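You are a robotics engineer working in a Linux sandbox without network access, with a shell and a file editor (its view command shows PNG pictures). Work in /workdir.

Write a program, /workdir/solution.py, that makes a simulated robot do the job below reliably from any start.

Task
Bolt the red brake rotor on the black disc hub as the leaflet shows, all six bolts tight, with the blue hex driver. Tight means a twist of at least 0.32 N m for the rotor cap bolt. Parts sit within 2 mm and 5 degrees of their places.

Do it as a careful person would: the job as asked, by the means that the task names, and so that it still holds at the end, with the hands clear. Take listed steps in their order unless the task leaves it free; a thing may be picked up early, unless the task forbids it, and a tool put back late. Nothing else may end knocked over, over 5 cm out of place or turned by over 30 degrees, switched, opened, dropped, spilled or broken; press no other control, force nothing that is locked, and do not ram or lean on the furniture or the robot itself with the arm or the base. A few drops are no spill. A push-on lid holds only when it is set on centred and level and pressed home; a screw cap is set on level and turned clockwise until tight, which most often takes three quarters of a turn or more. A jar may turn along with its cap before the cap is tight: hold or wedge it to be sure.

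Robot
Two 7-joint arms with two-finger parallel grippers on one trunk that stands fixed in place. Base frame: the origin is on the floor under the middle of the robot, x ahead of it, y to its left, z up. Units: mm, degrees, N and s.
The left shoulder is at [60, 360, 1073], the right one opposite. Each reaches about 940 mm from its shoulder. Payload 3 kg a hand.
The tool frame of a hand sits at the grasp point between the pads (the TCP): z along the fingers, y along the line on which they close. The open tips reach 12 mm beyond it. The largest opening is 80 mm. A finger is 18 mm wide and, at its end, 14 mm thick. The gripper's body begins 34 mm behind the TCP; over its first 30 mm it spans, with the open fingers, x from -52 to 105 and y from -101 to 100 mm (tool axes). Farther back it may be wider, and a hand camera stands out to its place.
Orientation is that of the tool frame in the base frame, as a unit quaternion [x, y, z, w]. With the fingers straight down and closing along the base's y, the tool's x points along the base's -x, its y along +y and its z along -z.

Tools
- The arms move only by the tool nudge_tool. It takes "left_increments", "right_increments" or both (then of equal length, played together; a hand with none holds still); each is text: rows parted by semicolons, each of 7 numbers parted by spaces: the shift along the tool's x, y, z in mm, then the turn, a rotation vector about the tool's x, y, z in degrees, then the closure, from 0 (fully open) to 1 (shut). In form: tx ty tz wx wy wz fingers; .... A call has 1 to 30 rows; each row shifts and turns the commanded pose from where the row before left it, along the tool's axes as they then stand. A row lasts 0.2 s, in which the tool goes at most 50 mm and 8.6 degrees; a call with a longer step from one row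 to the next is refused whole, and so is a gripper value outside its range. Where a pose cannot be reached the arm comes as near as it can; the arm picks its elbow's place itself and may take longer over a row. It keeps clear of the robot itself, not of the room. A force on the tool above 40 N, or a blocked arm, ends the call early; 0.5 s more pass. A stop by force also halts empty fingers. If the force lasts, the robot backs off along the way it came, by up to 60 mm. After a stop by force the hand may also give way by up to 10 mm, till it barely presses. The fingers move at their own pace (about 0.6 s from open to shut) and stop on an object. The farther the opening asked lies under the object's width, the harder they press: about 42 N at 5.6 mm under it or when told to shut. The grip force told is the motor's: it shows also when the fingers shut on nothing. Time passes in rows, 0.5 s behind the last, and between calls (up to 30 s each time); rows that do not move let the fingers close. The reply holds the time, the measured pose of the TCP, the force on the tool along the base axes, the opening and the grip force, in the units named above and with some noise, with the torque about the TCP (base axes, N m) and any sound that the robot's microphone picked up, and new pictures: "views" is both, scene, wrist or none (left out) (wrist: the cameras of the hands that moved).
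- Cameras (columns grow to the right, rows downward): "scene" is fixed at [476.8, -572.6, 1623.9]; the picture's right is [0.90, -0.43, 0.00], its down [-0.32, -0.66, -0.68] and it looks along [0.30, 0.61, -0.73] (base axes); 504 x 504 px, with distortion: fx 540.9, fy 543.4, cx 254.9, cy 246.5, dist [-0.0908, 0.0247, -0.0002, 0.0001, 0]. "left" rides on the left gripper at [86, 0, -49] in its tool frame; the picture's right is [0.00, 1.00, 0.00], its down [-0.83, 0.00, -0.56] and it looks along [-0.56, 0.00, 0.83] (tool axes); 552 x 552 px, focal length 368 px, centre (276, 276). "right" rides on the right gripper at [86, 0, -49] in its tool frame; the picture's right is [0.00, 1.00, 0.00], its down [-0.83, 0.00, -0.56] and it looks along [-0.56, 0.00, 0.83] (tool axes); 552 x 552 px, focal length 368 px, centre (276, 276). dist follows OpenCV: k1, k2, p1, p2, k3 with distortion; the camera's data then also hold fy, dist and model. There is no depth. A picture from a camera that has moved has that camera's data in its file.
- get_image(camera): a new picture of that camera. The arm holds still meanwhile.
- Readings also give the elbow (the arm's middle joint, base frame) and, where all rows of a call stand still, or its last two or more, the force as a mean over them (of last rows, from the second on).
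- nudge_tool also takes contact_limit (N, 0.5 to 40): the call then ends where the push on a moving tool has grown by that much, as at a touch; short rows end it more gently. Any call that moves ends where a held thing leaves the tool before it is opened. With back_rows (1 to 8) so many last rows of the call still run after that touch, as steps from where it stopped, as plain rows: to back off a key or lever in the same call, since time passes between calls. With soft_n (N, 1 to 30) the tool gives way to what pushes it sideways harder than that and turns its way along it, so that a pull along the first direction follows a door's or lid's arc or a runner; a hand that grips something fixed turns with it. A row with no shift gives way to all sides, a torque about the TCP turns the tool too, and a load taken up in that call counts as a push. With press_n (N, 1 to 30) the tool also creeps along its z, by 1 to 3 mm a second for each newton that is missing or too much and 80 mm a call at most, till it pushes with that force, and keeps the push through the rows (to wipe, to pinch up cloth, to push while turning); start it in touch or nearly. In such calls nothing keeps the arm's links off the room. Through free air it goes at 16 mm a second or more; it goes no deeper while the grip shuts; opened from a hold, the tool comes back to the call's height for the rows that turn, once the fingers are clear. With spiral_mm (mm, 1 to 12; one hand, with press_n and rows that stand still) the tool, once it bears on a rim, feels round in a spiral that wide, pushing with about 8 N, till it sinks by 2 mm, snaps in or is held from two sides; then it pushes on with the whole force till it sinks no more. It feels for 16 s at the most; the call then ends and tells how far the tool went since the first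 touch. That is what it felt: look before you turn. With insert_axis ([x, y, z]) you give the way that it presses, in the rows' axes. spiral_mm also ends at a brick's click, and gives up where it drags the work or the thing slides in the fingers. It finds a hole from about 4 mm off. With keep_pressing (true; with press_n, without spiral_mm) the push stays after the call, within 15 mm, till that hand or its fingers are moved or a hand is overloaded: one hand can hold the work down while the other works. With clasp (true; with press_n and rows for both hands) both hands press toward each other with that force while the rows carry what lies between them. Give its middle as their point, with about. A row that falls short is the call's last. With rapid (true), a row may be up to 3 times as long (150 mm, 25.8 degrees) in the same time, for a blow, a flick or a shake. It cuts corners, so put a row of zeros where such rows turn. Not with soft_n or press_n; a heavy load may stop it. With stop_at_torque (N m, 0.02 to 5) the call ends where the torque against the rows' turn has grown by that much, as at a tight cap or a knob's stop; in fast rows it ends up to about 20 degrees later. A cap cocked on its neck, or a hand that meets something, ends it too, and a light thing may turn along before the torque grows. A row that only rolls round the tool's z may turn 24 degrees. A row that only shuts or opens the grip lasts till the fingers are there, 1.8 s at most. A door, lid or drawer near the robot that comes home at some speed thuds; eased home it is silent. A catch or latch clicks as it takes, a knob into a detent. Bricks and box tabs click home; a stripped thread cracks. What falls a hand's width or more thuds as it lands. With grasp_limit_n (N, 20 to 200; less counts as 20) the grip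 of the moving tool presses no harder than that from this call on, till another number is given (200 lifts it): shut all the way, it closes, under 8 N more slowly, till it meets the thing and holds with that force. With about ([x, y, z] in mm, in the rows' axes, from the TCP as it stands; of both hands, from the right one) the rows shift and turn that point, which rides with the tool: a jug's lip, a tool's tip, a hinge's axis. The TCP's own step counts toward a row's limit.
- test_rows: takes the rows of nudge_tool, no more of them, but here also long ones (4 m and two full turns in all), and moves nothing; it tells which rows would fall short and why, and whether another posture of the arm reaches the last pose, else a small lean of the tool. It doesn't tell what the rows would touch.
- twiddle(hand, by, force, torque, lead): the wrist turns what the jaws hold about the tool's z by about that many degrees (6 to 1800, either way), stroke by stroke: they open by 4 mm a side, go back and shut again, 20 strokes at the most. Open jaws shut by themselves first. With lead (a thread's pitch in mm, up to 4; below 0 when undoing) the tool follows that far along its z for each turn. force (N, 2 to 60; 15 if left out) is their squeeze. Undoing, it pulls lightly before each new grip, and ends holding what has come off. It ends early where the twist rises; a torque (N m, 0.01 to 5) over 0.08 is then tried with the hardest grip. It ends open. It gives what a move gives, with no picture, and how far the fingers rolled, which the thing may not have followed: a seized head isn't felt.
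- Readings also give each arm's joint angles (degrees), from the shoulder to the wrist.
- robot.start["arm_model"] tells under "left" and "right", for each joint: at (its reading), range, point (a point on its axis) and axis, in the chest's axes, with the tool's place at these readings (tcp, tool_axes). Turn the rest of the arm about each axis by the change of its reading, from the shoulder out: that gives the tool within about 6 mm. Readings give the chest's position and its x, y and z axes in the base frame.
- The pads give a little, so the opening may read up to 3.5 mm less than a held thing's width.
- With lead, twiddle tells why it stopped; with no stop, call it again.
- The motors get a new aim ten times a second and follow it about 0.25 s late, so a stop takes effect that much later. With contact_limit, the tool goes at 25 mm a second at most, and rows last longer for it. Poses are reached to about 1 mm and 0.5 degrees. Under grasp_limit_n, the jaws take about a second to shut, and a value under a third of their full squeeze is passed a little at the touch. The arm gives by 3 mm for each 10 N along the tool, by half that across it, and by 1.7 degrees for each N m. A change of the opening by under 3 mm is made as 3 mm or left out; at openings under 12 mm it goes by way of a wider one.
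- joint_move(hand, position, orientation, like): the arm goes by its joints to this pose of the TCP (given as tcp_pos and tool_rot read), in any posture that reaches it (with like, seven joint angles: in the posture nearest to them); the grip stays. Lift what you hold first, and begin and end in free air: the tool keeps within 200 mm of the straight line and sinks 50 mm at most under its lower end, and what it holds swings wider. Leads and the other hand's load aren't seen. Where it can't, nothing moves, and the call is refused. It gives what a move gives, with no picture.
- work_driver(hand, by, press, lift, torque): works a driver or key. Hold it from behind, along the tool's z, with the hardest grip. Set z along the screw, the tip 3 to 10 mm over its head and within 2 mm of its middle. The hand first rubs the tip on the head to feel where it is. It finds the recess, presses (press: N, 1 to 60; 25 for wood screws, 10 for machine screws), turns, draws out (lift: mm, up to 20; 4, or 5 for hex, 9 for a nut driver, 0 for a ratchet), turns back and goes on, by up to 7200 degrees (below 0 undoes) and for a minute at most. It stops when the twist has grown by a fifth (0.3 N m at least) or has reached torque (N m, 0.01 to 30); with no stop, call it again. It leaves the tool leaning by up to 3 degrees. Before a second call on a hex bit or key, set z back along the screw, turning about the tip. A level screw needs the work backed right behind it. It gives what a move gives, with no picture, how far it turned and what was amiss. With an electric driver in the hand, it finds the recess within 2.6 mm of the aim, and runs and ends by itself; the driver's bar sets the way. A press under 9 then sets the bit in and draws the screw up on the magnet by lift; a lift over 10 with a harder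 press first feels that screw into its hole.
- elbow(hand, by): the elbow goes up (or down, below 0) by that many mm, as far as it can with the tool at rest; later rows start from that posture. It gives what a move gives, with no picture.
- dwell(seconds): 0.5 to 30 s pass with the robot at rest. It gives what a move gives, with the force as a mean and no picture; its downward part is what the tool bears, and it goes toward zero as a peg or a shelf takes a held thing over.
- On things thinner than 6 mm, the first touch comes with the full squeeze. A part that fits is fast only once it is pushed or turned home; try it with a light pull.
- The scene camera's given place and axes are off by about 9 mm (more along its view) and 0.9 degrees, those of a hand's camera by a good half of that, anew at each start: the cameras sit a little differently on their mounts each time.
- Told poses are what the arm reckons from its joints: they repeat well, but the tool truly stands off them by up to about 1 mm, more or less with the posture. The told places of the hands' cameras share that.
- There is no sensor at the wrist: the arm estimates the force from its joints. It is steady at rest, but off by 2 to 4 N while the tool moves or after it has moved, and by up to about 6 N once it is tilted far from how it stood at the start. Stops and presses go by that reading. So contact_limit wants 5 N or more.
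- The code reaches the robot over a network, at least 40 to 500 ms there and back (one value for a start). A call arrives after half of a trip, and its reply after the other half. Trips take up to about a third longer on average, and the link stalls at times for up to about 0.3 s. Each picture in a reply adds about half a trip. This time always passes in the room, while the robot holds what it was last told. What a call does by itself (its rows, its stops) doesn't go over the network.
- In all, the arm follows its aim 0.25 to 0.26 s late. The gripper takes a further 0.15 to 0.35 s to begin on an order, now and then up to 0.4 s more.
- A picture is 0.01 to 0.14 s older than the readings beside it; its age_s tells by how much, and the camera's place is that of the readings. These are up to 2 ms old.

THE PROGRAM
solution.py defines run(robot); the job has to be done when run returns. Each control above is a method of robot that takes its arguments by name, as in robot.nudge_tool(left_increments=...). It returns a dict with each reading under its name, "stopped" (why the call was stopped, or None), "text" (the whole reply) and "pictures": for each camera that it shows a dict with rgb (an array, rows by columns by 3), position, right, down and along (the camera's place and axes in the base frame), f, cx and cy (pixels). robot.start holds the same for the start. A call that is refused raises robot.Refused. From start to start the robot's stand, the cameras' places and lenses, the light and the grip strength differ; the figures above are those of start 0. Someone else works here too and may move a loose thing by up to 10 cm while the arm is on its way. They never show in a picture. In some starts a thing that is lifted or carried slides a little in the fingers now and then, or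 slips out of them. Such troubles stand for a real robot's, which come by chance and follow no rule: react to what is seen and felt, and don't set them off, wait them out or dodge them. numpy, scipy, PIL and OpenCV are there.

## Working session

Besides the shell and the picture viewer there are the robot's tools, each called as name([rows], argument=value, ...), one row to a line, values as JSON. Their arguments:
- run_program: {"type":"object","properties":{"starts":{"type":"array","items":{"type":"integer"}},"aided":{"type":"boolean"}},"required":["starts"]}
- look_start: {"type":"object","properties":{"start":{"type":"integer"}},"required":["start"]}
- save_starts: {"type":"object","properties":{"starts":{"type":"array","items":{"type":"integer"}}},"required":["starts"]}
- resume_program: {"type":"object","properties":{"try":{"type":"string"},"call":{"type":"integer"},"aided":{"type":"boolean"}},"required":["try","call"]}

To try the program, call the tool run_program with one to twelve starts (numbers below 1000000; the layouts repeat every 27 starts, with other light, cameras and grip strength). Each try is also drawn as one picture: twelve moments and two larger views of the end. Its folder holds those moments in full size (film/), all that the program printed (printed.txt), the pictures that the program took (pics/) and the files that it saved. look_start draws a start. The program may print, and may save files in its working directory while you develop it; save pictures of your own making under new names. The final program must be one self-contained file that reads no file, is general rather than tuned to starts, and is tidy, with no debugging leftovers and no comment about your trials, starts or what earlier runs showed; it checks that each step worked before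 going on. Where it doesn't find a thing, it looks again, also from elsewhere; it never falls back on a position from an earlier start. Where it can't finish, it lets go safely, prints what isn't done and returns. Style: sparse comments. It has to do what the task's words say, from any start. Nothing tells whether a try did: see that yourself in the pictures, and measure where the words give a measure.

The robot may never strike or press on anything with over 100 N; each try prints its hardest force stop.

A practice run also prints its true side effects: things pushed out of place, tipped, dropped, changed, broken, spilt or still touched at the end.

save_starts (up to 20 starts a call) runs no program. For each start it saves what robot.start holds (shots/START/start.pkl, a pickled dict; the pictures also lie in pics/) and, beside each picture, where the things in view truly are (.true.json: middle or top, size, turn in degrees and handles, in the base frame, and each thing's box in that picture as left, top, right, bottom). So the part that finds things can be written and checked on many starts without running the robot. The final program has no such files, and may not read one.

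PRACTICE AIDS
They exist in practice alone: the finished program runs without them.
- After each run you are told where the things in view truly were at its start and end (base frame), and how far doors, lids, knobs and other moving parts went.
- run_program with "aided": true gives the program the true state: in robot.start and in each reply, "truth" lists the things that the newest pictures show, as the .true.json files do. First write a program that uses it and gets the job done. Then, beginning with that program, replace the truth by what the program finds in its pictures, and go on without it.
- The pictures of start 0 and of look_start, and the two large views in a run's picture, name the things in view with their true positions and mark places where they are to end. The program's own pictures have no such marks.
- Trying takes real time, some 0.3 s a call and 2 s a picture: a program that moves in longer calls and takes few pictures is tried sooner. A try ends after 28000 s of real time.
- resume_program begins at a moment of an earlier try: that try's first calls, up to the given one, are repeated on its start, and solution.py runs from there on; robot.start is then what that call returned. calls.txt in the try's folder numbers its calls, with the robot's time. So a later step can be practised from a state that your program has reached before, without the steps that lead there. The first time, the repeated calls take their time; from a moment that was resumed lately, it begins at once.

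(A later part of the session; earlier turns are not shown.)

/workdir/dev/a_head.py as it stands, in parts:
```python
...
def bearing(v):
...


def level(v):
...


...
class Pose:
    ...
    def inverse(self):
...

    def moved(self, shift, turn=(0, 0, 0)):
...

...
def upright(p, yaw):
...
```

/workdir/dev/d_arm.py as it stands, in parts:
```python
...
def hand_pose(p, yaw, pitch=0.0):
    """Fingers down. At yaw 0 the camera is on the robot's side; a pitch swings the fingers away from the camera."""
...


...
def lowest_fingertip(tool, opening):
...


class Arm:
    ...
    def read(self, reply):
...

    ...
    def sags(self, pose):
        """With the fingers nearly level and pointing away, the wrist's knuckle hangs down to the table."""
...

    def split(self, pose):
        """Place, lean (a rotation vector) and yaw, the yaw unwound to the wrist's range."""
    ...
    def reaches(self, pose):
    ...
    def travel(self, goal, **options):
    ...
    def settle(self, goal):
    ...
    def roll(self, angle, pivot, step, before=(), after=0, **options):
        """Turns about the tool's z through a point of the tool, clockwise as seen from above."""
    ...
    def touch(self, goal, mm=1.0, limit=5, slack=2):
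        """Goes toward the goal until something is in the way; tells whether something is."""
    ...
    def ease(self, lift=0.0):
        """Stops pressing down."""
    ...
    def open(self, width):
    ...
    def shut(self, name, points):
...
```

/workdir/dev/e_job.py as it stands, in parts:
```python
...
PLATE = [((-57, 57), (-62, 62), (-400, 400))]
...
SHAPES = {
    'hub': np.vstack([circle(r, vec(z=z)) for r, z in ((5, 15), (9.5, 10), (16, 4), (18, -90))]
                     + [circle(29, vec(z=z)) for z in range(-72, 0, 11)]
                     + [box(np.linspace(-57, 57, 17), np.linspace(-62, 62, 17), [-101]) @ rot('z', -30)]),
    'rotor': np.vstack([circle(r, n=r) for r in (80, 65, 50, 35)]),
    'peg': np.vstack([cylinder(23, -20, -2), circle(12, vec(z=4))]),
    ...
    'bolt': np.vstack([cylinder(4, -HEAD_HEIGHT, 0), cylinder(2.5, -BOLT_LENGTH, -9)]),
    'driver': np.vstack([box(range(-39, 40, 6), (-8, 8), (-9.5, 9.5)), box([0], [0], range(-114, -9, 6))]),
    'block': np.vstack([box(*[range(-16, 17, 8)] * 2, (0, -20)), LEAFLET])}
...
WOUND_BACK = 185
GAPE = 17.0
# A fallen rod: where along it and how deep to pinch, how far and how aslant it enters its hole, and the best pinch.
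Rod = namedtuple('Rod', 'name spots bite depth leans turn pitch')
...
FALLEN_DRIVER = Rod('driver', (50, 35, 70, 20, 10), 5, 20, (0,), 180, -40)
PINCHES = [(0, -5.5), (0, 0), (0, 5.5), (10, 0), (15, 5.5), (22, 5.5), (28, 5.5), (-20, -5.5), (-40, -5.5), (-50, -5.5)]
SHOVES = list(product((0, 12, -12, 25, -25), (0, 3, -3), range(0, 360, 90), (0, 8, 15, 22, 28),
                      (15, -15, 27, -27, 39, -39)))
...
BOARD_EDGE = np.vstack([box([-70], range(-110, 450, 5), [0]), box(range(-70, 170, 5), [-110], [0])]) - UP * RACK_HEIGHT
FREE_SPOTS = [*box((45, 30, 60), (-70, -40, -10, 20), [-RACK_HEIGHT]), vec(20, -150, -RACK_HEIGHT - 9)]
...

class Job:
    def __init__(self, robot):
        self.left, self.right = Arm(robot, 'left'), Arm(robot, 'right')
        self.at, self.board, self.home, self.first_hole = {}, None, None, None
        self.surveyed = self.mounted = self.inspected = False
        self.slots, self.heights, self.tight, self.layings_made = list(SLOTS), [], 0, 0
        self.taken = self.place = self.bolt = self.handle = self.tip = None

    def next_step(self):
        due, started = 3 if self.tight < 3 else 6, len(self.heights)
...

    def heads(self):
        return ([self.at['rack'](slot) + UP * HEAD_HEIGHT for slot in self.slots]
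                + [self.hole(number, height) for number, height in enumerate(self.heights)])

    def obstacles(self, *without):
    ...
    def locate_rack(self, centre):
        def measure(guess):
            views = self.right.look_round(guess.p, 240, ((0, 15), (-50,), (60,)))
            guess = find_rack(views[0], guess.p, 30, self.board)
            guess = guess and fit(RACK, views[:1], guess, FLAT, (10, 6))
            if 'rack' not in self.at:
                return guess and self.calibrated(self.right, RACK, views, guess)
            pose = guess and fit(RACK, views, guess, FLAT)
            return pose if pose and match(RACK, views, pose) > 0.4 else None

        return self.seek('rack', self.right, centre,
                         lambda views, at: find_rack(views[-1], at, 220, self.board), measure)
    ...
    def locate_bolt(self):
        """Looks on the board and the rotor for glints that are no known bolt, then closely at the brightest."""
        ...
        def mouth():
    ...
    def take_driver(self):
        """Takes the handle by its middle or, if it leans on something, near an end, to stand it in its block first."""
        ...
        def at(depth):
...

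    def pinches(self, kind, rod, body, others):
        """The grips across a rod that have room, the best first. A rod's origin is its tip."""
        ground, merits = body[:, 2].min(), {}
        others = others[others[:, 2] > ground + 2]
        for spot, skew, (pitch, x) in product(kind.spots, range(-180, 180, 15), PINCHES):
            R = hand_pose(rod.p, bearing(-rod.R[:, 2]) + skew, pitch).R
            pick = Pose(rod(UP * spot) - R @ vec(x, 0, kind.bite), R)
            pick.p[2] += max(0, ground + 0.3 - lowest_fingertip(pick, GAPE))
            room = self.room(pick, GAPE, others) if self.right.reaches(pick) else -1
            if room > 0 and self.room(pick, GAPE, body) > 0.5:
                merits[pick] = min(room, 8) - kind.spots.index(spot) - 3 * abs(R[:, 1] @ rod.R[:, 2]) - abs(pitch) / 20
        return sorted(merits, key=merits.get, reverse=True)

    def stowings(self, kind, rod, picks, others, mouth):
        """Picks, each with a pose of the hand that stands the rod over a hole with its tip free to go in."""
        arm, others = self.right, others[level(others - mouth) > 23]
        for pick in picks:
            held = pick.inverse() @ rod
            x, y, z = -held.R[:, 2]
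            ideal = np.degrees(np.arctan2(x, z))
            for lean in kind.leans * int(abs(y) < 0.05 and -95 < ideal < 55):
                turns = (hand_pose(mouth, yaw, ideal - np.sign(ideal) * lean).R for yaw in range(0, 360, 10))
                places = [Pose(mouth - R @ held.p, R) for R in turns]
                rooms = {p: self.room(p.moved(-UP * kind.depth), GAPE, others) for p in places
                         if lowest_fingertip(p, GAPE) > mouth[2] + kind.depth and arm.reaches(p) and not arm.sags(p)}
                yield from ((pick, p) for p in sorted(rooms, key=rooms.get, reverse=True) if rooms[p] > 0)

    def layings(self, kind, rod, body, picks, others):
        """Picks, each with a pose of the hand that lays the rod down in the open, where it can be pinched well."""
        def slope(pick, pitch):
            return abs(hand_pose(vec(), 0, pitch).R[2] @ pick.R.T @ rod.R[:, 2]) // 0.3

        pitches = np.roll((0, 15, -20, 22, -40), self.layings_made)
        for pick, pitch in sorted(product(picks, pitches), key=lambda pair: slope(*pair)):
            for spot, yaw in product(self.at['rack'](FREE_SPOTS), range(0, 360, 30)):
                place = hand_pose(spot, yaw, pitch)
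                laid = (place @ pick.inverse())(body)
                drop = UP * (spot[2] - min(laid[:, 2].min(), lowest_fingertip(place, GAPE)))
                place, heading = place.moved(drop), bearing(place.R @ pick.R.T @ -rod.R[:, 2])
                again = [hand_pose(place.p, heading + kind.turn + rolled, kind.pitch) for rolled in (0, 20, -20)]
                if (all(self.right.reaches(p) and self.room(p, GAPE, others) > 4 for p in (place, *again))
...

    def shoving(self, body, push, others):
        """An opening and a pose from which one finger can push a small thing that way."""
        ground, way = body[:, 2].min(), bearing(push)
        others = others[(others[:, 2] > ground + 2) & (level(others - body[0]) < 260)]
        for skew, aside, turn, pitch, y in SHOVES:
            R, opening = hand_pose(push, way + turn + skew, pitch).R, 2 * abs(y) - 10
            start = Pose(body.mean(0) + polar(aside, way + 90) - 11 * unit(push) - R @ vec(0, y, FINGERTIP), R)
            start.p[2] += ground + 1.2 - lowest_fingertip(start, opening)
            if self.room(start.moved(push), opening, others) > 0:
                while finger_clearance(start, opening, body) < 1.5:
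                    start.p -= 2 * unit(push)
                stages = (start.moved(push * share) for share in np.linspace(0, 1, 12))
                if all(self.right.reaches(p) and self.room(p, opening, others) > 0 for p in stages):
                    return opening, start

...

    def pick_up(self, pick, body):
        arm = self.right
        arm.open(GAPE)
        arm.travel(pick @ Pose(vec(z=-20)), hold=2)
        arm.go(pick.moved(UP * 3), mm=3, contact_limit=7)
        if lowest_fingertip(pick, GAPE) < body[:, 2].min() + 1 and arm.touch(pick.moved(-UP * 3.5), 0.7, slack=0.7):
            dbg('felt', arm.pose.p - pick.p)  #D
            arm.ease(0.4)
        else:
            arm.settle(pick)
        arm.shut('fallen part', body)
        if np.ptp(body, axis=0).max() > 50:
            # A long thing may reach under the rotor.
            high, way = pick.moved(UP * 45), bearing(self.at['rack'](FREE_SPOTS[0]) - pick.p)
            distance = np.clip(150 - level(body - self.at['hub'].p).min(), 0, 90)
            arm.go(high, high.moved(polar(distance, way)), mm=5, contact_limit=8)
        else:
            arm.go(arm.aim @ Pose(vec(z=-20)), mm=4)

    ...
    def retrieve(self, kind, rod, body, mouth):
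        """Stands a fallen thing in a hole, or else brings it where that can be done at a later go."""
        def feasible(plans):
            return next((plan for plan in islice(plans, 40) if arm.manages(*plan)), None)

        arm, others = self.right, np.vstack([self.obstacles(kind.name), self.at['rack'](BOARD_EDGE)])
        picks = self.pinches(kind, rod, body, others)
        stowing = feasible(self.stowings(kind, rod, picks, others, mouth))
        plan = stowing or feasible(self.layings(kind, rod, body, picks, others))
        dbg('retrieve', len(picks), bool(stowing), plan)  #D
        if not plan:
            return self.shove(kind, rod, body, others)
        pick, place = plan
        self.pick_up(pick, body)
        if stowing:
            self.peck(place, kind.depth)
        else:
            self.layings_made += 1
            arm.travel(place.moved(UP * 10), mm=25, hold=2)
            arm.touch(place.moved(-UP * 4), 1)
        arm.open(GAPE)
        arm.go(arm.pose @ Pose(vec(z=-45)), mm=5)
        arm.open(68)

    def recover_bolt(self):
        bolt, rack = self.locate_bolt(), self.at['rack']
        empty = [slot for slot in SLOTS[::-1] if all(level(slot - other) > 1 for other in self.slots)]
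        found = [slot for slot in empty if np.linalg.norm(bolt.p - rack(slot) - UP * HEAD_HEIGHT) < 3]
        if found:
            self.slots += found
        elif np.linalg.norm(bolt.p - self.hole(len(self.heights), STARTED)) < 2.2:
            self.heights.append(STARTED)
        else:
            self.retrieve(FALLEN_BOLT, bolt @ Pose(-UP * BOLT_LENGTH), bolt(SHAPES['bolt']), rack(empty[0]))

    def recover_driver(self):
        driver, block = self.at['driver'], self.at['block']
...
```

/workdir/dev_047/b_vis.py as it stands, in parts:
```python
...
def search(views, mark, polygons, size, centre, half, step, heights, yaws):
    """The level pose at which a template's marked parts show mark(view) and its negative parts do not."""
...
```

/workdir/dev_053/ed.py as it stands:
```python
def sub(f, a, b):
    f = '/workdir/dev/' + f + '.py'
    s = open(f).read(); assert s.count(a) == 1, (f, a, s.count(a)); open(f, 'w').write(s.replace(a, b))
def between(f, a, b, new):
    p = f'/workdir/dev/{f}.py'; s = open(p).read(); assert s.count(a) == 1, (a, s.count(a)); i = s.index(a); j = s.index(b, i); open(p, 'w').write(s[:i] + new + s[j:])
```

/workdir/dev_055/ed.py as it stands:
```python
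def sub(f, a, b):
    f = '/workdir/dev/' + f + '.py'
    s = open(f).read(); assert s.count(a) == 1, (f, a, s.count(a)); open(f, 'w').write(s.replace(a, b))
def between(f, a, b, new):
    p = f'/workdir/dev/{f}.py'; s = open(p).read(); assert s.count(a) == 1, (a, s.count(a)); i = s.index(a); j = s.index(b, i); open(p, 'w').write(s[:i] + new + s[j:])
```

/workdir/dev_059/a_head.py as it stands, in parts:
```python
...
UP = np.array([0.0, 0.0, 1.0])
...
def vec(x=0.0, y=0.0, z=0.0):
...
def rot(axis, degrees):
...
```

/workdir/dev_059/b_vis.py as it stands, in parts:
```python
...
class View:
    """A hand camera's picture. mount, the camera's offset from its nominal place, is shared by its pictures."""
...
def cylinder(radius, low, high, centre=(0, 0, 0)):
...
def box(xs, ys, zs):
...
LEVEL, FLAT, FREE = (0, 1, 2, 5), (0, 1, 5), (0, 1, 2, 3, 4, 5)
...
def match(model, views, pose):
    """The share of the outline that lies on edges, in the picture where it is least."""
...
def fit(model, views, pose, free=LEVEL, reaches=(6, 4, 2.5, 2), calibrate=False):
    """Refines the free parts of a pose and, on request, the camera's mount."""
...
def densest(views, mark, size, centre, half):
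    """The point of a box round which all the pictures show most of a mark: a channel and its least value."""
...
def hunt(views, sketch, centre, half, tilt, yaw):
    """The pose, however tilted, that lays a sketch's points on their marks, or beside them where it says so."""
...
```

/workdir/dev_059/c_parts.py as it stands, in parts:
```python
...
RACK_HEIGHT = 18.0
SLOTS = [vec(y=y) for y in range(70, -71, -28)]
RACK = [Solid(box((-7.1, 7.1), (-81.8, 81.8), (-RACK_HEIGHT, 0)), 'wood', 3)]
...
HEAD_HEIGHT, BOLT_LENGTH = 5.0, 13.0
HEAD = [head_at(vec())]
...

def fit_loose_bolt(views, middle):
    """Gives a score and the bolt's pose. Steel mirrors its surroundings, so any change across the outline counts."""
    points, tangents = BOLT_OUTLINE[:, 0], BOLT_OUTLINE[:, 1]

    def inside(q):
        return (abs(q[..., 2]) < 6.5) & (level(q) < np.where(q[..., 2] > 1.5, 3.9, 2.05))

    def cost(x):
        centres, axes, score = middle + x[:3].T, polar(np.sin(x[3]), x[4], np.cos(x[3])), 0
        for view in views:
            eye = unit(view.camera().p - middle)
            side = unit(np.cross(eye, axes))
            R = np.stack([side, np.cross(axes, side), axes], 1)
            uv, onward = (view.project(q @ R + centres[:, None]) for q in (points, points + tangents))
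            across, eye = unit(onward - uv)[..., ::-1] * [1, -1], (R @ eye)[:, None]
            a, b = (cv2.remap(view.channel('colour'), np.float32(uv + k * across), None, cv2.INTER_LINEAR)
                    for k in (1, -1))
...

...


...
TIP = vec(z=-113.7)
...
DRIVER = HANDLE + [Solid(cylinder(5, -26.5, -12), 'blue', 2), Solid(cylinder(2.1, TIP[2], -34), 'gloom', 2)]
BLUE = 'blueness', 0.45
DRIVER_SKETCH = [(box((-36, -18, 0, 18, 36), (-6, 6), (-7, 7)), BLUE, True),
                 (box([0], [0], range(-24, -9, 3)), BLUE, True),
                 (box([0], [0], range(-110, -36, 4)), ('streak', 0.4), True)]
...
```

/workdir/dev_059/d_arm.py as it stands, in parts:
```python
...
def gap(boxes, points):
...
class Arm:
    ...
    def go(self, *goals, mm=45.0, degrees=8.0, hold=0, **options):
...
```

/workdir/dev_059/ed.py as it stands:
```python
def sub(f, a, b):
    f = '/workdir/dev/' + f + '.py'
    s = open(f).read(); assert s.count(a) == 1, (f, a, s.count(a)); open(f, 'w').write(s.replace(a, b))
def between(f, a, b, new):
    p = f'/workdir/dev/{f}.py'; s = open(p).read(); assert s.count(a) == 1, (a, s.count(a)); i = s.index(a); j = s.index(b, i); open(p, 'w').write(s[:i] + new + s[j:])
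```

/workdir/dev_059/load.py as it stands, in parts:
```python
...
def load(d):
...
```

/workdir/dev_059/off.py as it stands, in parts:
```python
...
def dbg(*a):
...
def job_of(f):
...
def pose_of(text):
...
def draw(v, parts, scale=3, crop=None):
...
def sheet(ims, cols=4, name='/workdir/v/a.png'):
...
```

```bash
cd /workdir; cat > /tmp/e3.py <<'EOF'
exec(open('/workdir/dev/ed.py').read())
sub('e_job', '''            return pose if pose and match(RACK, views, pose) > 0.4 else None

''', '''            if pose and match(RACK, views, pose) > 0.4:
                self.slots += [slot for slot in self.empty_slots() if head_shows(views, pose(slot) + UP * HEAD_HEIGHT)]
                return pose

''')
sub('c_parts', '''def fit_loose_bolt(views, middle):''', '''def head_shows(views, top):
    head = fit(HEAD, views, Pose(top), (0, 1), (3, 2))
    return np.mean([match(HEAD, [view], head) for view in views]) > 0.62


def fit_loose_bolt(views, middle):''')
sub('e_job', '''    def heads(self):
''', '''    def empty_slots(self):
        return [slot for slot in SLOTS[::-1] if all(level(slot - other) > 1 for other in self.slots)]

    def heads(self):
''')
sub('e_job', '''        bolt, rack = self.locate_bolt(), self.at['rack']
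        empty = [slot for slot in SLOTS[::-1] if all(level(slot - other) > 1 for other in self.slots)]
''', '''        bolt, rack, empty = self.locate_bolt(), self.at['rack'], self.empty_slots()
''')
sub('e_job', '''bolt(SHAPES['bolt']), rack(empty[0]))
''', '''bolt(SHAPES['bolt']), rack(empty[0]))
            self.locate_rack(vec(*rack.p[:2], self.board))
''')

sub('e_job', "box([0], [0], range(-114, -9, 6))]),", "cylinder(5, -26, -16),\n                         box([0], [0], range(-114, -9, 6))]),")
between('e_job', "GAPE = 17.0\n", "PINCHES = [", "")
sub('e_job', "SHOVES = list(", '''HANDLE_PINCHES = [Pose(vec(x) - TIP, rot('z', angle) @ rot('x', side)) @ Pose(vec(z=-6))
                  for x, angle, side in product((19, -19, 27, -27), range(0, 360, 20), (90, -90))]
SHOVES = list(''')
sub('e_job', '''class Job:
''', '''def pinches_across(rod, spots, bite):
    """Pinches of a rod at these distances from its tip, which is its origin, each with a merit."""
    for spot, skew, (pitch, x) in product(spots, range(-180, 180, 15), PINCHES):
        R = hand_pose(rod.p, bearing(-rod.R[:, 2]) + skew, pitch).R
        merit = -spots.index(spot) - 3 * abs(R[:, 1] @ rod.R[:, 2]) - abs(pitch) / 20
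        yield Pose(rod(UP * spot) - R @ vec(x, 0, bite), R), merit


def bolt_pinches(rod):
    return pinches_across(rod, (10.5, 6.5), 8.5)


def driver_pinches(rod):
    for grip in HANDLE_PINCHES:
        if (pick := rod @ grip).R[2, 2] < -0.85:
            yield pick, 10 - abs(grip.p[0]) / 4 - pick.tilt / 10
    yield from pinches_across(rod, (50, 35, 70, 20, 10), 5)


def bolt_stances(toward_tip):
    """Turns of the hand that stand the held bolt upright, or nearly so."""
    pitch = np.degrees(np.arctan2(toward_tip[0], toward_tip[2]))
    leans = (0, 5, 9, 13) if abs(toward_tip[1]) < 0.05 and -95 < pitch < 55 else ()
    return [hand_pose(vec(), 0, pitch - np.sign(pitch) * lean).R for lean in leans]


def driver_stances(toward_tip):
    """With the fingers closed along the shaft, the hand on its side stands the driver upright."""
    return [rot('x', -90 * np.sign(toward_tip[1]))] if abs(toward_tip[1]) > 0.99 else []


# A fallen rod: the opening for it, how deep it goes into its hole, and where and how turned it is best pinched.
Rod = namedtuple('Rod', 'name pinches stances gape depth spot turn')
FALLEN_BOLT = Rod('bolt', bolt_pinches, bolt_stances, 17, 4, 10.5, 0)
FALLEN_DRIVER = Rod('driver', driver_pinches, driver_stances, 30, 28, -TIP[2], 90)


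class Job:
''')
between('e_job', "    def pinches(self, kind, rod, body, others):", "    def shoving(self, body", '''    def pinches(self, kind, rod, body, others):
        """The pinches of a fallen rod that have room, the best first."""
        ground, merits = body[:, 2].min(), {}
        others = others[others[:, 2] > ground + 2]
        for pick, merit in kind.pinches(rod):
            pick.p[2] += max(0, ground + 0.3 - lowest_fingertip(pick, kind.gape))
            room = self.room(pick, kind.gape, others) if self.right.reaches(pick) else -1
            if room > 0 and self.room(pick, kind.gape, body) > 0.5:
                merits[pick] = min(room, 8) + merit
        return sorted(merits, key=merits.get, reverse=True)

    def stowings(self, kind, rod, picks, others, mouth):
        """Picks, each with a pose of the hand that stands the rod over a hole with its tip free to go in."""
        arm, others = self.right, others[level(others - mouth) > 23]
        for pick in picks:
            held = pick.inverse() @ rod
            for stance in kind.stances(-held.R[:, 2]):
                places = [upright(mouth, yaw) @ Pose(-stance @ held.p, stance) for yaw in range(0, 360, 10)]
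                rooms = {p: self.room(p.moved(-UP * kind.depth), kind.gape, others) for p in places
                         if lowest_fingertip(p, kind.gape) > mouth[2] + kind.depth and arm.reaches(p) and not arm.sags(p)}
                yield from ((pick, p) for p in sorted(rooms, key=rooms.get, reverse=True) if rooms[p] > 0)

    def layings(self, kind, rod, body, picks, others):
        """Picks, each with a pose of the hand that lays the rod down in the open, where it can be pinched well."""
        def slope(pick, pitch):
            return abs(hand_pose(vec(), 0, pitch).R[2] @ pick.R.T @ rod.R[:, 2]) // 0.3

        pitches = np.roll((0, 15, -20, 22, -40), self.layings_made)
        for pick, pitch in sorted(product(picks, pitches), key=lambda pair: slope(*pair)):
            for spot, yaw in product(self.at['rack'](FREE_SPOTS), range(0, 360, 30)):
                place = hand_pose(spot, yaw, pitch)
                laid = (place @ pick.inverse())(body)
                drop = UP * (spot[2] - min(laid[:, 2].min(), lowest_fingertip(place, kind.gape)))
                place = place.moved(drop)
                lying = place @ pick.inverse() @ rod
                again = [hand_pose(lying(UP * kind.spot), bearing(-lying.R[:, 2]) + kind.turn + turn)
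                         for turn in (0, 20, -20)]
                if (all(self.right.reaches(p) and self.room(p, kind.gape, others) > 4 for p in (place, *again))
                        and cdist(laid + drop, others).min() > 8 and self.at['rack'].inverse()(laid)[:, 0].min() > -60):
                    yield pick, place

''')
between('e_job', "    def pick_up(self, pick, body):", "        arm.shut('fallen part', body)", '''    def pick_up(self, pick, gape, body):
        arm = self.right
        arm.open(gape)
        arm.travel(pick @ Pose(vec(z=-20)), hold=2)
        arm.go(pick.moved(UP * 3), mm=3, contact_limit=7)
        if lowest_fingertip(pick, gape) < body[:, 2].min() + 1 and arm.touch(pick.moved(-UP * 3.5), 0.7, slack=0.7):
            dbg('felt', arm.pose.p - pick.p)  #D
            arm.ease(0.4)
        else:
            arm.settle(pick)
''')
sub('e_job', "self.pick_up(pick, body)", "self.pick_up(pick, kind.gape, body)")
sub('e_job', '''        arm.open(GAPE)
        arm.go(arm.pose @ Pose(vec(z=-45)), mm=5)
''', '''        arm.open(kind.gape + 1.5 * kind.depth * (kind is FALLEN_DRIVER and bool(stowing)))
        arm.go(arm.pose @ Pose(vec(z=-45)), mm=5)
''')
EOF
python3 /tmp/e3.py; grep -n GAPE dev/*_job.py
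cat > dev/t102.py <<'EOF'
exec(open('/workdir/dev/off.py').read())
import time, random, collections
random.seed(1)
jobs = [job_of(sorted(glob.glob(f'runs/059_start{s}/state_*take_driver.pkl'))[0]) for s in (212, 213, 216, 217, 218, 220)]
count = collections.Counter()
for k in range(int(sys.argv[1])):
    job = jobs[k % 6]; job.layings_made = 0
    rack, block, hub = job.at['rack'], job.at['block'], job.at['hub']
    others = np.vstack([job.obstacles('driver'), rack(BOARD_EDGE)])
    while True:
        p = rack(vec(random.uniform(-90, 150), random.uniform(-170, 330), -RACK_HEIGHT + 8.4))
        x, y, _ = rack.inverse()(p)
        if x < -70 or y < -110: p[2] -= 9
        driver = Pose(p, rot('z', random.uniform(0, 360)) @ rot('x', 87))
        body = driver(SHAPES['driver'])
        plate = upright(hub.p, hub.yaw + 30).inverse()(body)
        if cdist(body, job.obstacles('driver')).min() > 5 and gap(PLATE, plate) > 0 and body[:, 2].min() > job.board - 10: break
    rod = driver @ Pose(TIP); t = time.time()
    picks = job.pinches(FALLEN_DRIVER, rod, body, others)
    sts = list(islice(job.stowings(FALLEN_DRIVER, rod, picks, others, block.p), 40))
    la = None if sts else next(job.layings(FALLEN_DRIVER, rod, body, picks, others), None)
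    again = ''
    if la:
        d2 = la[1] @ la[0].inverse() @ driver
        d2 = Pose([*d2.p[:2], job.board + 8.4], rot('z', bearing(-d2.R[:, 2]) - 90) @ rot('x', 87))
        r2, b2 = d2 @ Pose(TIP), d2(SHAPES['driver'])
        again = bool(next(job.stowings(FALLEN_DRIVER, r2, job.pinches(FALLEN_DRIVER, r2, b2, others), others, block.p), None))
    what = 'STOW' if sts else 'LAY %s' % again if la else 'NONE'
    count[what] += 1
    print(k, rack.inverse()(p).round(), 'hub dist %.0f' % level(p - hub.p), len(picks), what, len(sts), *(('tilt %.0f' % sts[0][0].tilt, 'off %.0f' % (driver.inverse() @ sts[0][0]).p[0], 'heading %.0f side %.0f' % (bearing(sts[0][1].R[:, 2]), sts[0][1].R[2, 1])) if sts else ()), '%.1f' % (time.time() - t), flush=True)
print(count)
EOF
timeout 550 python3 dev/t102.py 90
```

```text
0 [ 66. 224. -10.] hub dist 103 0 NONE 0 0.2
1 [  93. -169.  -19.] hub dist 387 313 STOW 40 tilt 3 off 19 heading 70 side 1 1.0
2 [ 83. -56. -10.] hub dist 279 6 STOW 16 tilt 20 off -21 heading 70 side 1 0.5
3 [ 126. -155.  -19.] hub dist 326 8 STOW 24 tilt 3 off -19 heading 60 side -1 1.0
4 [ 40. 300. -10.] hub dist 117 0 NONE 0 0.7
5 [-34. -55. -10.] hub dist 253 444 STOW 20 tilt 3 off -19 heading 60 side 1 1.0
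6 [-45. 326. -10.] hub dist 128 0 NONE 0 0.1
7 [ 81. 298. -10.] hub dist 156 0 NONE 0 0.4
8 [109. 165. -10.] hub dist 149 0 NONE 0 0.5
9 [-32. 229. -10.] hub dist 141 135 STOW 30 tilt 3 off 19 heading 70 side 1 1.0
10 [-48. 104. -10.] hub dist 135 3 STOW 8 tilt 20 off 21 heading 70 side 1 0.7
11 [ 33. 306. -10.] hub dist 129 0 NONE 0 0.2
12 [ 140. -167.  -19.] hub dist 405 0 NONE 0 0.1
13 [107. 273. -10.] hub dist 163 0 NONE 0 0.1
14 [104.  89. -10.] hub dist 177 2 LAY True 0 1.2
15 [  12. -142.  -19.] hub dist 323 84 STOW 40 tilt 3 off 19 heading 80 side 1 1.0
16 [  20. -156.  -19.] hub dist 343 353 STOW 40 tilt 3 off 19 heading 70 side 1 1.2
17 [102. 229. -10.] hub dist 141 0 NONE 0 0.1
18 [ -70. -162.  -19.] hub dist 362 206 STOW 40 tilt 3 off -19 heading 60 side 1 1.0
19 [ 60.   2. -10.] hub dist 216 11 STOW 20 tilt 3 off -19 heading 60 side 1 0.8
20 [ -85. -161.  -19.] hub dist 361 381 STOW 35 tilt 3 off 19 heading 90 side -1 1.1
21 [ 83. -90. -10.] hub dist 260 31 STOW 36 tilt 3 off 19 heading 70 side 1 0.9
22 [ 48.  -9. -10.] hub dist 194 8 STOW 4 tilt 3 off 19 heading 70 side 1 0.7
23 [-76. -21. -19.] hub dist 222 53 STOW 40 tilt 3 off -19 heading 60 side 1 0.9
24 [141. 115. -10.] hub dist 194 1 LAY True 0 1.0
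25 [118. 317. -10.] hub dist 197 0 NONE 0 0.1
26 [ -43. -118.  -19.] hub dist 314 332 STOW 20 tilt 3 off 27 heading 70 side 1 0.9
27 [119. 280. -10.] hub dist 113 0 NONE 0 0.2
28 [ 26. 323. -10.] hub dist 142 257 LAY True 0 1.9
29 [  84. -128.  -19.] hub dist 347 43 STOW 18 tilt 3 off -19 heading 60 side -1 0.8
30 [ -81. -133.  -19.] hub dist 335 56 STOW 40 tilt 3 off 19 heading 80 side -1 0.9
31 [132.  59. -10.] hub dist 217 56 LAY True 0 1.5
32 [ 99. 244. -10.] hub dist 143 0 NONE 0 0.1
33 [  71. -124.  -19.] hub dist 295 42 STOW 26 tilt 3 off 19 heading 70 side -1 1.0
34 [ 122. -150.  -19.] hub dist 340 300 LAY True 0 1.5
35 [147.  41. -10.] hub dist 242 2 LAY True 0 1.1
36 [143. 285. -10.] hub dist 196 0 NONE 0 0.1
37 [  66. -150.  -19.] hub dist 361 63 STOW 40 tilt 3 off -19 heading 60 side -1 0.9
38 [129. 315. -10.] hub dist 204 0 NONE 0 0.1
39 [-63. -62. -10.] hub dist 281 319 STOW 39 tilt 3 off 19 heading 70 side 1 1.0
40 [-23. 322. -10.] hub dist 160 30 STOW 33 tilt 20 off 21 heading 70 side -1 0.8
41 [ 66. 152. -10.] hub dist 113 0 NONE 0 0.1
42 [ 49. 128. -10.] hub dist 109 2 STOW 7 tilt 20 off -21 heading 60 side -1 0.6
43 [-85. -48. -19.] hub dist 248 214 STOW 27 tilt 3 off -19 heading 60 side 1 1.0
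44 [  42. -135.  -19.] hub dist 340 28 STOW 15 tilt 3 off -27 heading 60 side -1 0.8
45 [ 62. -25. -10.] hub dist 197 0 NONE 0 0.7
46 [-64.  87. -10.] hub dist 158 9 STOW 11 tilt 20 off -21 heading 60 side 1 0.8
47 [ 129. -154.  -19.] hub dist 389 262 LAY True 0 2.5
48 [127. 232. -10.] hub dist 164 0 NONE 0 0.1
49 [112. 203. -10.] hub dist 149 0 NONE 0 0.1
50 [-47.  46. -10.] hub dist 151 40 STOW 10 tilt 3 off -19 heading 60 side -1 0.8
51 [-75. 312. -19.] hub dist 222 233 STOW 24 tilt 3 off 19 heading 70 side 1 0.7
52 [ -28. -158.  -19.] hub dist 354 381 STOW 39 tilt 3 off 19 heading 70 side 1 1.0
53 [-88.  94. -19.] hub dist 116 6 STOW 16 tilt 20 off 29 heading 70 side -1 0.8
54 [ 66.  49. -10.] hub dist 180 5 STOW 6 tilt 20 off -25 heading 60 side 1 0.2
55 [ 86. -51. -10.] hub dist 275 330 STOW 32 tilt 3 off 27 heading 70 side 1 0.8
56 [ 53. 258. -10.] hub dist 108 0 NONE 0 0.1
57 [  92. -144.  -19.] hub dist 314 19 STOW 12 tilt 3 off 27 heading 70 side 1 0.8
58 [-50. 195. -10.] hub dist 111 126 STOW 5 tilt 20 off -21 heading 60 side -1 0.8
59 [145. 234. -10.] hub dist 185 0 NONE 0 0.1
60 [-26. 286. -10.] hub dist 88 1 LAY True 0 0.9
61 [ 68. 180. -10.] hub dist 106 5 LAY True 0 1.4
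62 [132. 316. -10.] hub dist 206 0 NONE 0 0.1
63 [103.  46. -10.] hub dist 123 1 LAY True 0 1.6
64 [-24. 123. -10.] hub dist 105 274 LAY True 0 3.1
65 [ 74. 226. -10.] hub dist 114 0 NONE 0 0.1
66 [144. 103. -10.] hub dist 202 0 NONE 0 0.2
67 [115. 215. -10.] hub dist 153 1 LAY True 0 1.0
68 [ 104. -111.  -19.] hub dist 338 2 LAY True 0 1.1
69 [ 144. -102.  -10.] hub dist 276 12 STOW 20 tilt 3 off 19 heading 70 side 1 0.9
70 [ -41. -168.  -19.] hub dist 367 321 STOW 40 tilt 3 off 19 heading 80 side 1 1.1
71 [ 54. 271. -10.] hub dist 116 0 NONE 0 0.1
72 [-89.  25. -19.] hub dist 183 264 STOW 4 tilt 20 off 17 heading 70 side 1 0.9
73 [ 86. 279. -10.] hub dist 148 0 NONE 0 0.1
74 [ 66. 145. -10.] hub dist 115 1 LAY True 0 1.7
75 [-27. 184. -10.] hub dist 123 2 STOW 5 tilt 20 off -21 heading 60 side -1 0.7
76 [ 41. -94. -10.] hub dist 279 52 STOW 24 tilt 20 off 21 heading 70 side -1 0.8
77 [ 32. 303. -10.] hub dist 125 0 NONE 0 0.1
78 [ -25. -133.  -19.] hub dist 331 58 STOW 40 tilt 3 off 19 heading 80 side 1 0.9
79 [ 87. -86. -10.] hub dist 307 26 STOW 29 tilt 3 off 19 heading 70 side 1 0.6
80 [ 56. -54. -10.] hub dist 267 302 STOW 39 tilt 20 off -17 heading 60 side -1 1.0
81 [-49. 225. -10.] hub dist 155 29 STOW 24 tilt 3 off -19 heading 60 side -1 0.9
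82 [-44. 143. -10.] hub dist 112 249 STOW 5 tilt 20 off -21 heading 60 side -1 0.9
83 [ 85. 133. -10.] hub dist 137 2 STOW 8 tilt 20 off -21 heading 60 side 1 0.7
84 [ -17. -117.  -19.] hub dist 316 275 LAY True 0 3.0
85 [  28. -120.  -19.] hub dist 322 41 STOW 15 tilt 3 off -19 heading 60 side -1 1.0
86 [ -38. -153.  -19.] hub dist 349 360 STOW 29 tilt 3 off 19 heading 70 side 1 1.0
87 [106. 312. -10.] hub dist 143 0 NONE 0 0.2
88 [  76. -122.  -19.] hub dist 307 263 STOW 8 tilt 20 off 17 heading 70 side 1 0.9
89 [ 49. -64. -10.] hub dist 276 30 STOW 40 tilt 3 off 19 heading 70 side 1 0.5
Counter({'STOW': 48, 'NONE': 27, 'LAY True': 15})
```

```bash
cd /workdir; cat > /tmp/e4.py <<'EOF'
exec(open('/workdir/dev/ed.py').read())
between('e_job', "# A fallen rod: the opening for it", "class Job:", '''# A fallen rod: the openings to take it and to let it sink home, how deep it is set in, and its best pinch.
Rod = namedtuple('Rod', 'name pinches stances gape release depth spot turn')
FALLEN_BOLT = Rod('bolt', bolt_pinches, bolt_stances, 17, 17, 4, 10.5, 0)
FALLEN_DRIVER = Rod('driver', driver_pinches, driver_stances, 30, 60, 28, -TIP[2], 90)


''')
sub('e_job', "        arm.open(kind.gape + 1.5 * kind.depth * (kind is FALLEN_DRIVER and bool(stowing)))\n", "        arm.open(kind.release if stowing else kind.gape)\n")
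sub('e_job', '''                rooms = {p: self.room(p.moved(-UP * kind.depth), kind.gape, others) for p in places
                         if lowest_fingertip(p, kind.gape) > mouth[2] + kind.depth and arm.reaches(p) and not arm.sags(p)}
''', '''                sunk = {p: p.moved(-UP * kind.depth) for p in places if arm.reaches(p) and not arm.sags(p)}
                rooms = {p: self.room(low, kind.release, others) for p, low in sunk.items()
                         if lowest_fingertip(low, kind.release) > mouth[2]}
''')
EOF
python3 /tmp/e4.py
cat > dev/t103.py <<'EOF'
exec(open('/workdir/dev/off.py').read())
import time
def view_of(run, n):
    d = pickle.load(open(f'{run}/v{n:03d}.pkl', 'rb'))
    v = View(d['picture'], d['tcp'], d['mount'], d['width']); v.truth = d['truth']; return v
cases = []
for run in sorted(glob.glob('runs/05[4-9]_*')):
    try: lines = open(run + '/trace.txt').read().split('\n')
    except FileNotFoundError: continue
    for i, l in enumerate(lines):
        if l[12:].startswith('fallen <'):
            j = max(k for k in range(i) if lines[k][12:].startswith('aims'))
            ns = [int(re.search(r' look (\d+) ', q).group(1)) for q in lines[j:i] if ' look ' in q]
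            scores = list(map(float, re.search(r'\[(.*)\]', l).group(1).split()))
            cases.append((run, int(l[:4]), ns, pose_of(l).p, np.mean(scores)))
pickle.dump(cases, open('/tmp/fallen.pkl', 'wb'))
for c in cases: print(c[0][5:], c[1], c[2], c[3].round(), '%.2f' % c[4])
EOF
python3 dev/t103.py | awk '{print}' | cut -c1-100 | awk '{k=$1; n[k]++; s[k]=s[k] " " $NF} END {for (k in n) print k, s[k]}' | sort
```

```text
054_start164  0.21 0.20 0.19 0.20
054_start167  0.18 0.18 0.20 0.24 0.17 0.16 0.18 0.23 0.20 0.23 0.19 0.20 0.15 0.22 0.21 0.20 0.20 0.23 0.22 0.21
054_start168  0.69
054_start170  0.79 0.23 0.25 0.25
054_start171  0.70 0.70
054_start173  0.73 0.75
055_start175  0.75 0.73 0.74 0.77 0.76 0.74 0.71 0.72 0.72 0.72 0.70 0.74 0.74 0.72 0.75 0.76 0.76 0.73 0.75 0.75 0.75 0.73 0.76 0.74 0.76 0.76 0.73 0.71 0.73 0.72 0.77 0.74 0.73
055_start176  0.73 0.76 0.71
055_start178  0.77 0.78 0.68 0.72 0.76 0.77 0.76 0.69 0.70 0.72 0.70 0.60 0.66 0.73 0.74 0.72 0.64 0.69
055_start179  0.82 0.73 0.83 0.67 0.76 0.73 0.75 0.77 0.76 0.73 0.72 0.76 0.75 0.76 0.81 0.77 0.74 0.68 0.76 0.70 0.74 0.74 0.70 0.75 0.75 0.70 0.77 0.72 0.77 0.75 0.70 0.82 0.71 0.81 0.79 0.79 0.73 0.70 0.76 0.72 0.76 0.71 0.79 0.74 0.77 0.75 0.76 0.81 0.79 0.70 0.74 0.74 0.76 0.71 0.71 0.74 0.71 0.76 0.79 0.71 0.74 0.70 0.76 0.73 0.76 0.80 0.79 0.70 0.71 0.71 0.79 0.74 0.75 0.81 0.74 0.76 0.70 0.77 0.70 0.76
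055_start183  0.63 0.24 0.65 0.58 0.67 0.67 0.68 0.73 0.66 0.71 0.66
055_start184  0.15 0.77 0.16 0.74 0.79 0.73
059_start215  0.64 0.64 0.27 0.53 0.58 0.58 0.32 0.46 0.67 0.67 0.27 0.45 0.28 0.46 0.66 0.65 0.68 0.28 0.21 0.34 0.36 0.48 0.68 0.32 0.47 0.69 0.65 0.61 0.61 0.62 0.64 0.58 0.64 0.64 0.64 0.36 0.44 0.57 0.62 0.62 0.64 0.64 0.36 0.49 0.64 0.62 0.63
059_start219  0.41 0.32 0.42 0.22 0.26 0.43 0.42 0.34 0.47
```

```bash
cd /workdir; cat > dev/t104.py <<'EOF'
exec(open('/workdir/dev/off.py').read())
import time
def view_of(run, n):
    d = pickle.load(open(f'{run}/v{n:03d}.pkl', 'rb'))
    v = View(d['picture'], d['tcp'], d['mount'], d['width']); v.truth = d['truth']; return v
cases = [c for c in pickle.load(open('/tmp/fallen.pkl', 'rb')) if c[4] < 0.6 and '054_start16' not in c[0]]
ims = []
for run, call, ns, p, score in cases:
    views = [view_of(run, n) for n in ns]
    mean = lambda pose: np.mean([match(DRIVER, [v], pose) for v in views])
    t = time.time()
    guess = densest(views, BLUE, 15, p, (40, 40, 40))
    if not guess: print(run[5:], call, 'none'); continue
    h = hunt(views, DRIVER_SKETCH, guess.p, 25, 180, 100)
    a = fit(DRIVER, views, h, FREE)
    t1 = time.time()
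    hh = hunt(views, DRIVER_SKETCH[:1], guess.p, 25, 180, 100)
    cands = [fit(DRIVER, views, hh @ Pose(vec(), rot('x', r)), FREE, (10, 6, 4, 2)) for r in range(0, 360, 15)]
    b = max(cands, key=mean)
    print(run[5:], call, ns, '%.2f' % score, 'old', a, '%.2f' % mean(a), 'new', b, '%.2f' % mean(b), 'shaft %.0f %.0f' % (bearing(a.R[:, 2]), bearing(b.R[:, 2])), '%.1f %.1f' % (t1 - t, time.time() - t1), flush=True)
    if mean(b) < 0.55 and len(ims) < 16: ims.append(draw(views[1], [(DRIVER, b)], 1))
sheet(ims, 4)
EOF
timeout 560 python3 dev/t104.py
```

```text
054_start170 322 [68, 69, 70, 71] 0.23 old <856.06 -170.25 884.40 y5.36 t89.22> 0.23 new <851.77 -188.34 891.35 y-95.82 t67.35> 0.75 shaft 98 -10 1.3 3.7
054_start170 412 [109, 110, 111, 112] 0.25 old <855.19 -170.78 887.31 y11.46 t88.90> 0.25 new <851.64 -188.36 891.52 y-95.94 t67.32> 0.80 shaft 98 -10 1.4 3.6
054_start170 558 [174, 175, 176, 177] 0.25 old <857.09 -171.11 880.97 y-7.08 t85.79> 0.23 new <851.55 -188.46 891.04 y84.02 t67.30> 0.80 shaft 96 -10 1.3 3.9
055_start178 616 [158, 159, 160, 161] 0.60 old <734.11 -278.21 838.03 y71.16 t89.99> 0.60 new <734.11 -278.19 838.05 y-176.28 t90.00> 0.60 shaft -91 -91 1.4 3.7
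055_start183 288 [76, 77, 78, 79] 0.24 old <729.64 -235.42 801.70 y-2.35 t89.16> 0.33 new <748.83 -241.49 818.85 y28.32 t84.13> 0.68 shaft 90 -62 1.3 3.6
055_start183 326 [87, 88, 89, 90] 0.58 old <738.44 -260.62 817.65 y1.38 t87.34> 0.58 new <738.41 -260.56 817.60 y-178.60 t89.90> 0.66 shaft -89 -89 1.3 3.6
055_start184 187 [52, 53, 54, 55] 0.15 old <709.91 -96.03 867.52 y-70.39 t60.07> 0.78 new <709.91 -96.03 867.52 y-70.38 t60.07> 0.78 shaft 110 110 1.3 3.7
055_start184 246 [73, 74, 75, 76] 0.16 old <786.48 -76.56 837.29 y-19.91 t89.91> 0.71 new <786.49 -76.54 837.27 y-19.91 t89.90> 0.72 shaft 70 70 1.3 3.8
059_start215 764 [121, 122, 123, 124] 0.27 old <742.05 -357.56 809.25 y30.22 t89.30> 0.70 new <742.05 -357.55 809.25 y30.22 t89.33> 0.70 shaft -60 -60 1.3 3.6
059_start215 774 [126, 127, 128, 129] 0.53 old <729.09 -362.84 801.64 y12.41 t88.76> 0.29 new <742.73 -357.97 808.44 y30.25 t88.97> 0.58 shaft -90 -60 1.3 3.7
059_start215 839 [149, 150, 151, 152] 0.58 old <788.78 -437.18 807.55 y30.82 t89.99> 0.58 new <788.79 -437.18 807.54 y30.81 t89.99> 0.59 shaft 121 121 1.2 3.5
059_start215 870 [155, 156, 157, 158] 0.58 old <709.48 -357.29 807.97 y-0.28 t88.94> 0.58 new <709.49 -357.29 807.99 y-0.27 t88.96> 0.58 shaft -90 -90 1.3 3.5
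059_start215 897 [161, 162, 163, 164] 0.32 old <736.43 -345.40 808.41 y29.34 t89.30> 0.68 new <736.48 -345.37 808.48 y29.48 t89.66> 0.68 shaft -61 -61 1.4 3.5
059_start215 907 [166, 167, 168, 169] 0.46 old <728.91 -337.76 796.01 y1.62 t88.08> 0.35 new <736.80 -345.57 807.87 y29.41 t88.67> 0.53 shaft 90 -61 1.3 3.9
059_start215 986 [184, 185, 186, 187] 0.27 old <736.67 -345.07 808.52 y29.68 t89.22> 0.69 new <736.68 -345.07 808.51 y-150.32 t89.20> 0.68 shaft -60 -60 1.4 3.8
059_start215 996 [189, 190, 191, 192] 0.45 old <736.80 -345.36 808.14 y30.42 t89.66> 0.46 new <737.04 -345.54 807.83 y29.76 t88.61> 0.53 shaft -60 -60 1.4 3.9
059_start215 1024 [195, 196, 197, 198] 0.28 old <735.72 -344.98 808.01 y30.12 t89.18> 0.70 new <735.71 -344.97 808.01 y-149.90 t89.21> 0.71 shaft -60 -60 1.5 3.8
059_start215 1034 [200, 201, 202, 203] 0.46 old <735.79 -345.41 808.10 y30.77 t89.47> 0.46 new <735.96 -345.37 808.03 y30.14 t88.82> 0.50 shaft -59 -60 1.4 4.0
059_start215 1142 [224, 225, 226, 227] 0.28 old <730.64 -339.45 803.89 y3.59 t87.41> 0.28 new <737.23 -346.27 808.52 y-150.03 t89.37> 0.67 shaft 89 -60 1.5 4.0
059_start215 1152 [229, 230, 231, 232] 0.21 old <737.72 -346.57 807.97 y30.10 t88.69> 0.54 new <737.70 -346.55 808.01 y30.10 t88.73> 0.53 shaft -60 -60 1.4 4.0
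059_start215 1162 [234, 235, 236, 237] 0.34 old <737.43 -346.27 808.27 y30.65 t89.68> 0.48 new <737.52 -346.25 808.29 y30.05 t88.84> 0.53 shaft -59 -60 1.4 4.0
059_start215 1172 [239, 240, 241, 242] 0.36 old <737.30 -346.46 808.07 y30.68 t89.73> 0.47 new <737.31 -346.46 808.07 y30.68 t89.74> 0.47 shaft -59 -59 1.4 3.9
059_start215 1216 [257, 258, 259, 260] 0.48 old <737.29 -346.54 808.36 y30.68 t89.31> 0.48 new <737.30 -346.53 808.35 y30.67 t89.35> 0.48 shaft -59 -59 1.4 3.9
059_start215 1271 [269, 270, 271, 272] 0.32 old <736.32 -345.91 808.67 y29.67 t89.12> 0.71 new <736.32 -345.92 808.67 y29.68 t89.14> 0.71 shaft -60 -60 1.4 3.7
059_start215 1281 [274, 275, 276, 277] 0.47 old <736.41 -346.08 808.21 y30.39 t89.59> 0.47 new <736.43 -346.04 808.24 y30.39 t89.63> 0.48 shaft -60 -60 1.4 4.0
059_start215 1575 [366, 367, 368, 369] 0.58 old <668.99 -288.29 808.71 y-0.48 t89.22> 0.58 new <669.00 -288.28 808.68 y-0.47 t89.19> 0.59 shaft -90 -90 1.4 3.9
059_start215 1684 [390, 391, 392, 393] 0.36 old <725.50 -328.13 808.49 y29.98 t88.74> 0.62 new <725.50 -328.12 808.49 y29.99 t88.74> 0.62 shaft -60 -60 1.4 3.7
059_start215 1694 [395, 396, 397, 398] 0.44 old <725.76 -327.84 808.73 y29.78 t88.43> 0.44 new <725.60 -327.92 808.65 y30.04 t88.61> 0.55 shaft -60 -60 1.3 3.8
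059_start215 1704 [400, 401, 402, 403] 0.57 old <725.70 -328.17 808.37 y30.05 t88.56> 0.57 new <725.71 -328.15 808.39 y30.06 t88.58> 0.56 shaft -60 -60 1.4 3.8
059_start215 1841 [430, 431, 432, 433] 0.36 old <728.89 -316.39 801.39 y2.79 t88.77> 0.37 new <727.16 -328.90 808.37 y29.84 t88.65> 0.63 shaft 90 -60 1.4 3.9
059_start215 1851 [435, 436, 437, 438] 0.49 old <727.12 -328.91 808.47 y30.47 t89.87> 0.49 new <727.33 -329.02 808.27 y-150.14 t88.47> 0.56 shaft -60 -60 1.4 3.8
059_start219 650 [164, 165, 166, 167] 0.41 old <865.15 -183.02 865.51 y17.72 t7.21> 0.41 new <1132.85 -66.41 795.39 y118.04 t69.04> 0.47 shaft -163 -148 1.4 3.7
059_start219 754 [208, 209, 210, 211] 0.32 old <803.91 -206.68 893.88 y16.90 t1.57> 0.36 new <749.40 -199.69 922.98 y46.55 t65.68> 0.49 shaft -140 143 1.4 3.8
059_start219 764 [213, 214, 215, 216] 0.42 old <863.36 -186.70 864.14 y17.08 t7.11> 0.42 new <808.38 -200.90 872.88 y-162.13 t31.39> 0.66 shaft -169 168 1.3 3.5
059_start219 840 [247, 248, 249, 250] 0.22 old <754.09 -219.84 920.51 y108.58 t35.92> 0.34 new <736.47 -208.85 926.53 y-169.62 t85.86> 0.80 shaft -150 98 1.3 3.2
059_start219 850 [252, 253, 254, 255] 0.26 old <834.74 -176.03 880.76 y-20.74 t74.64> 0.45 new <1094.10 -94.70 801.01 y-25.65 t89.54> 0.69 shaft -104 64 1.3 3.2
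059_start219 892 [269, 270, 271, 272] 0.43 old <839.13 -175.60 879.81 y-20.10 t74.36> 0.44 new <730.17 -227.49 931.56 y141.44 t82.80> 0.69 shaft -103 53 1.3 3.2
059_start219 896 [274] 0.42 old <784.80 -212.25 898.50 y53.77 t20.66> 0.46 new <744.88 -229.00 925.34 y-49.75 t19.58> 0.75 shaft -168 178 0.8 1.6
059_start219 906 [276, 277, 278, 279] 0.34 old <750.14 -220.36 922.70 y90.89 t1.66> 0.59 new <758.64 -198.06 918.55 y-152.19 t62.93> 0.48 shaft -159 130 1.5 3.8
059_start219 920 [283, 284, 285, 286] 0.47 old <787.86 -211.20 901.91 y17.61 t1.10> 0.42 new <745.67 -218.76 924.46 y77.34 t65.06> 0.69 shaft -138 170 1.4 3.7
```

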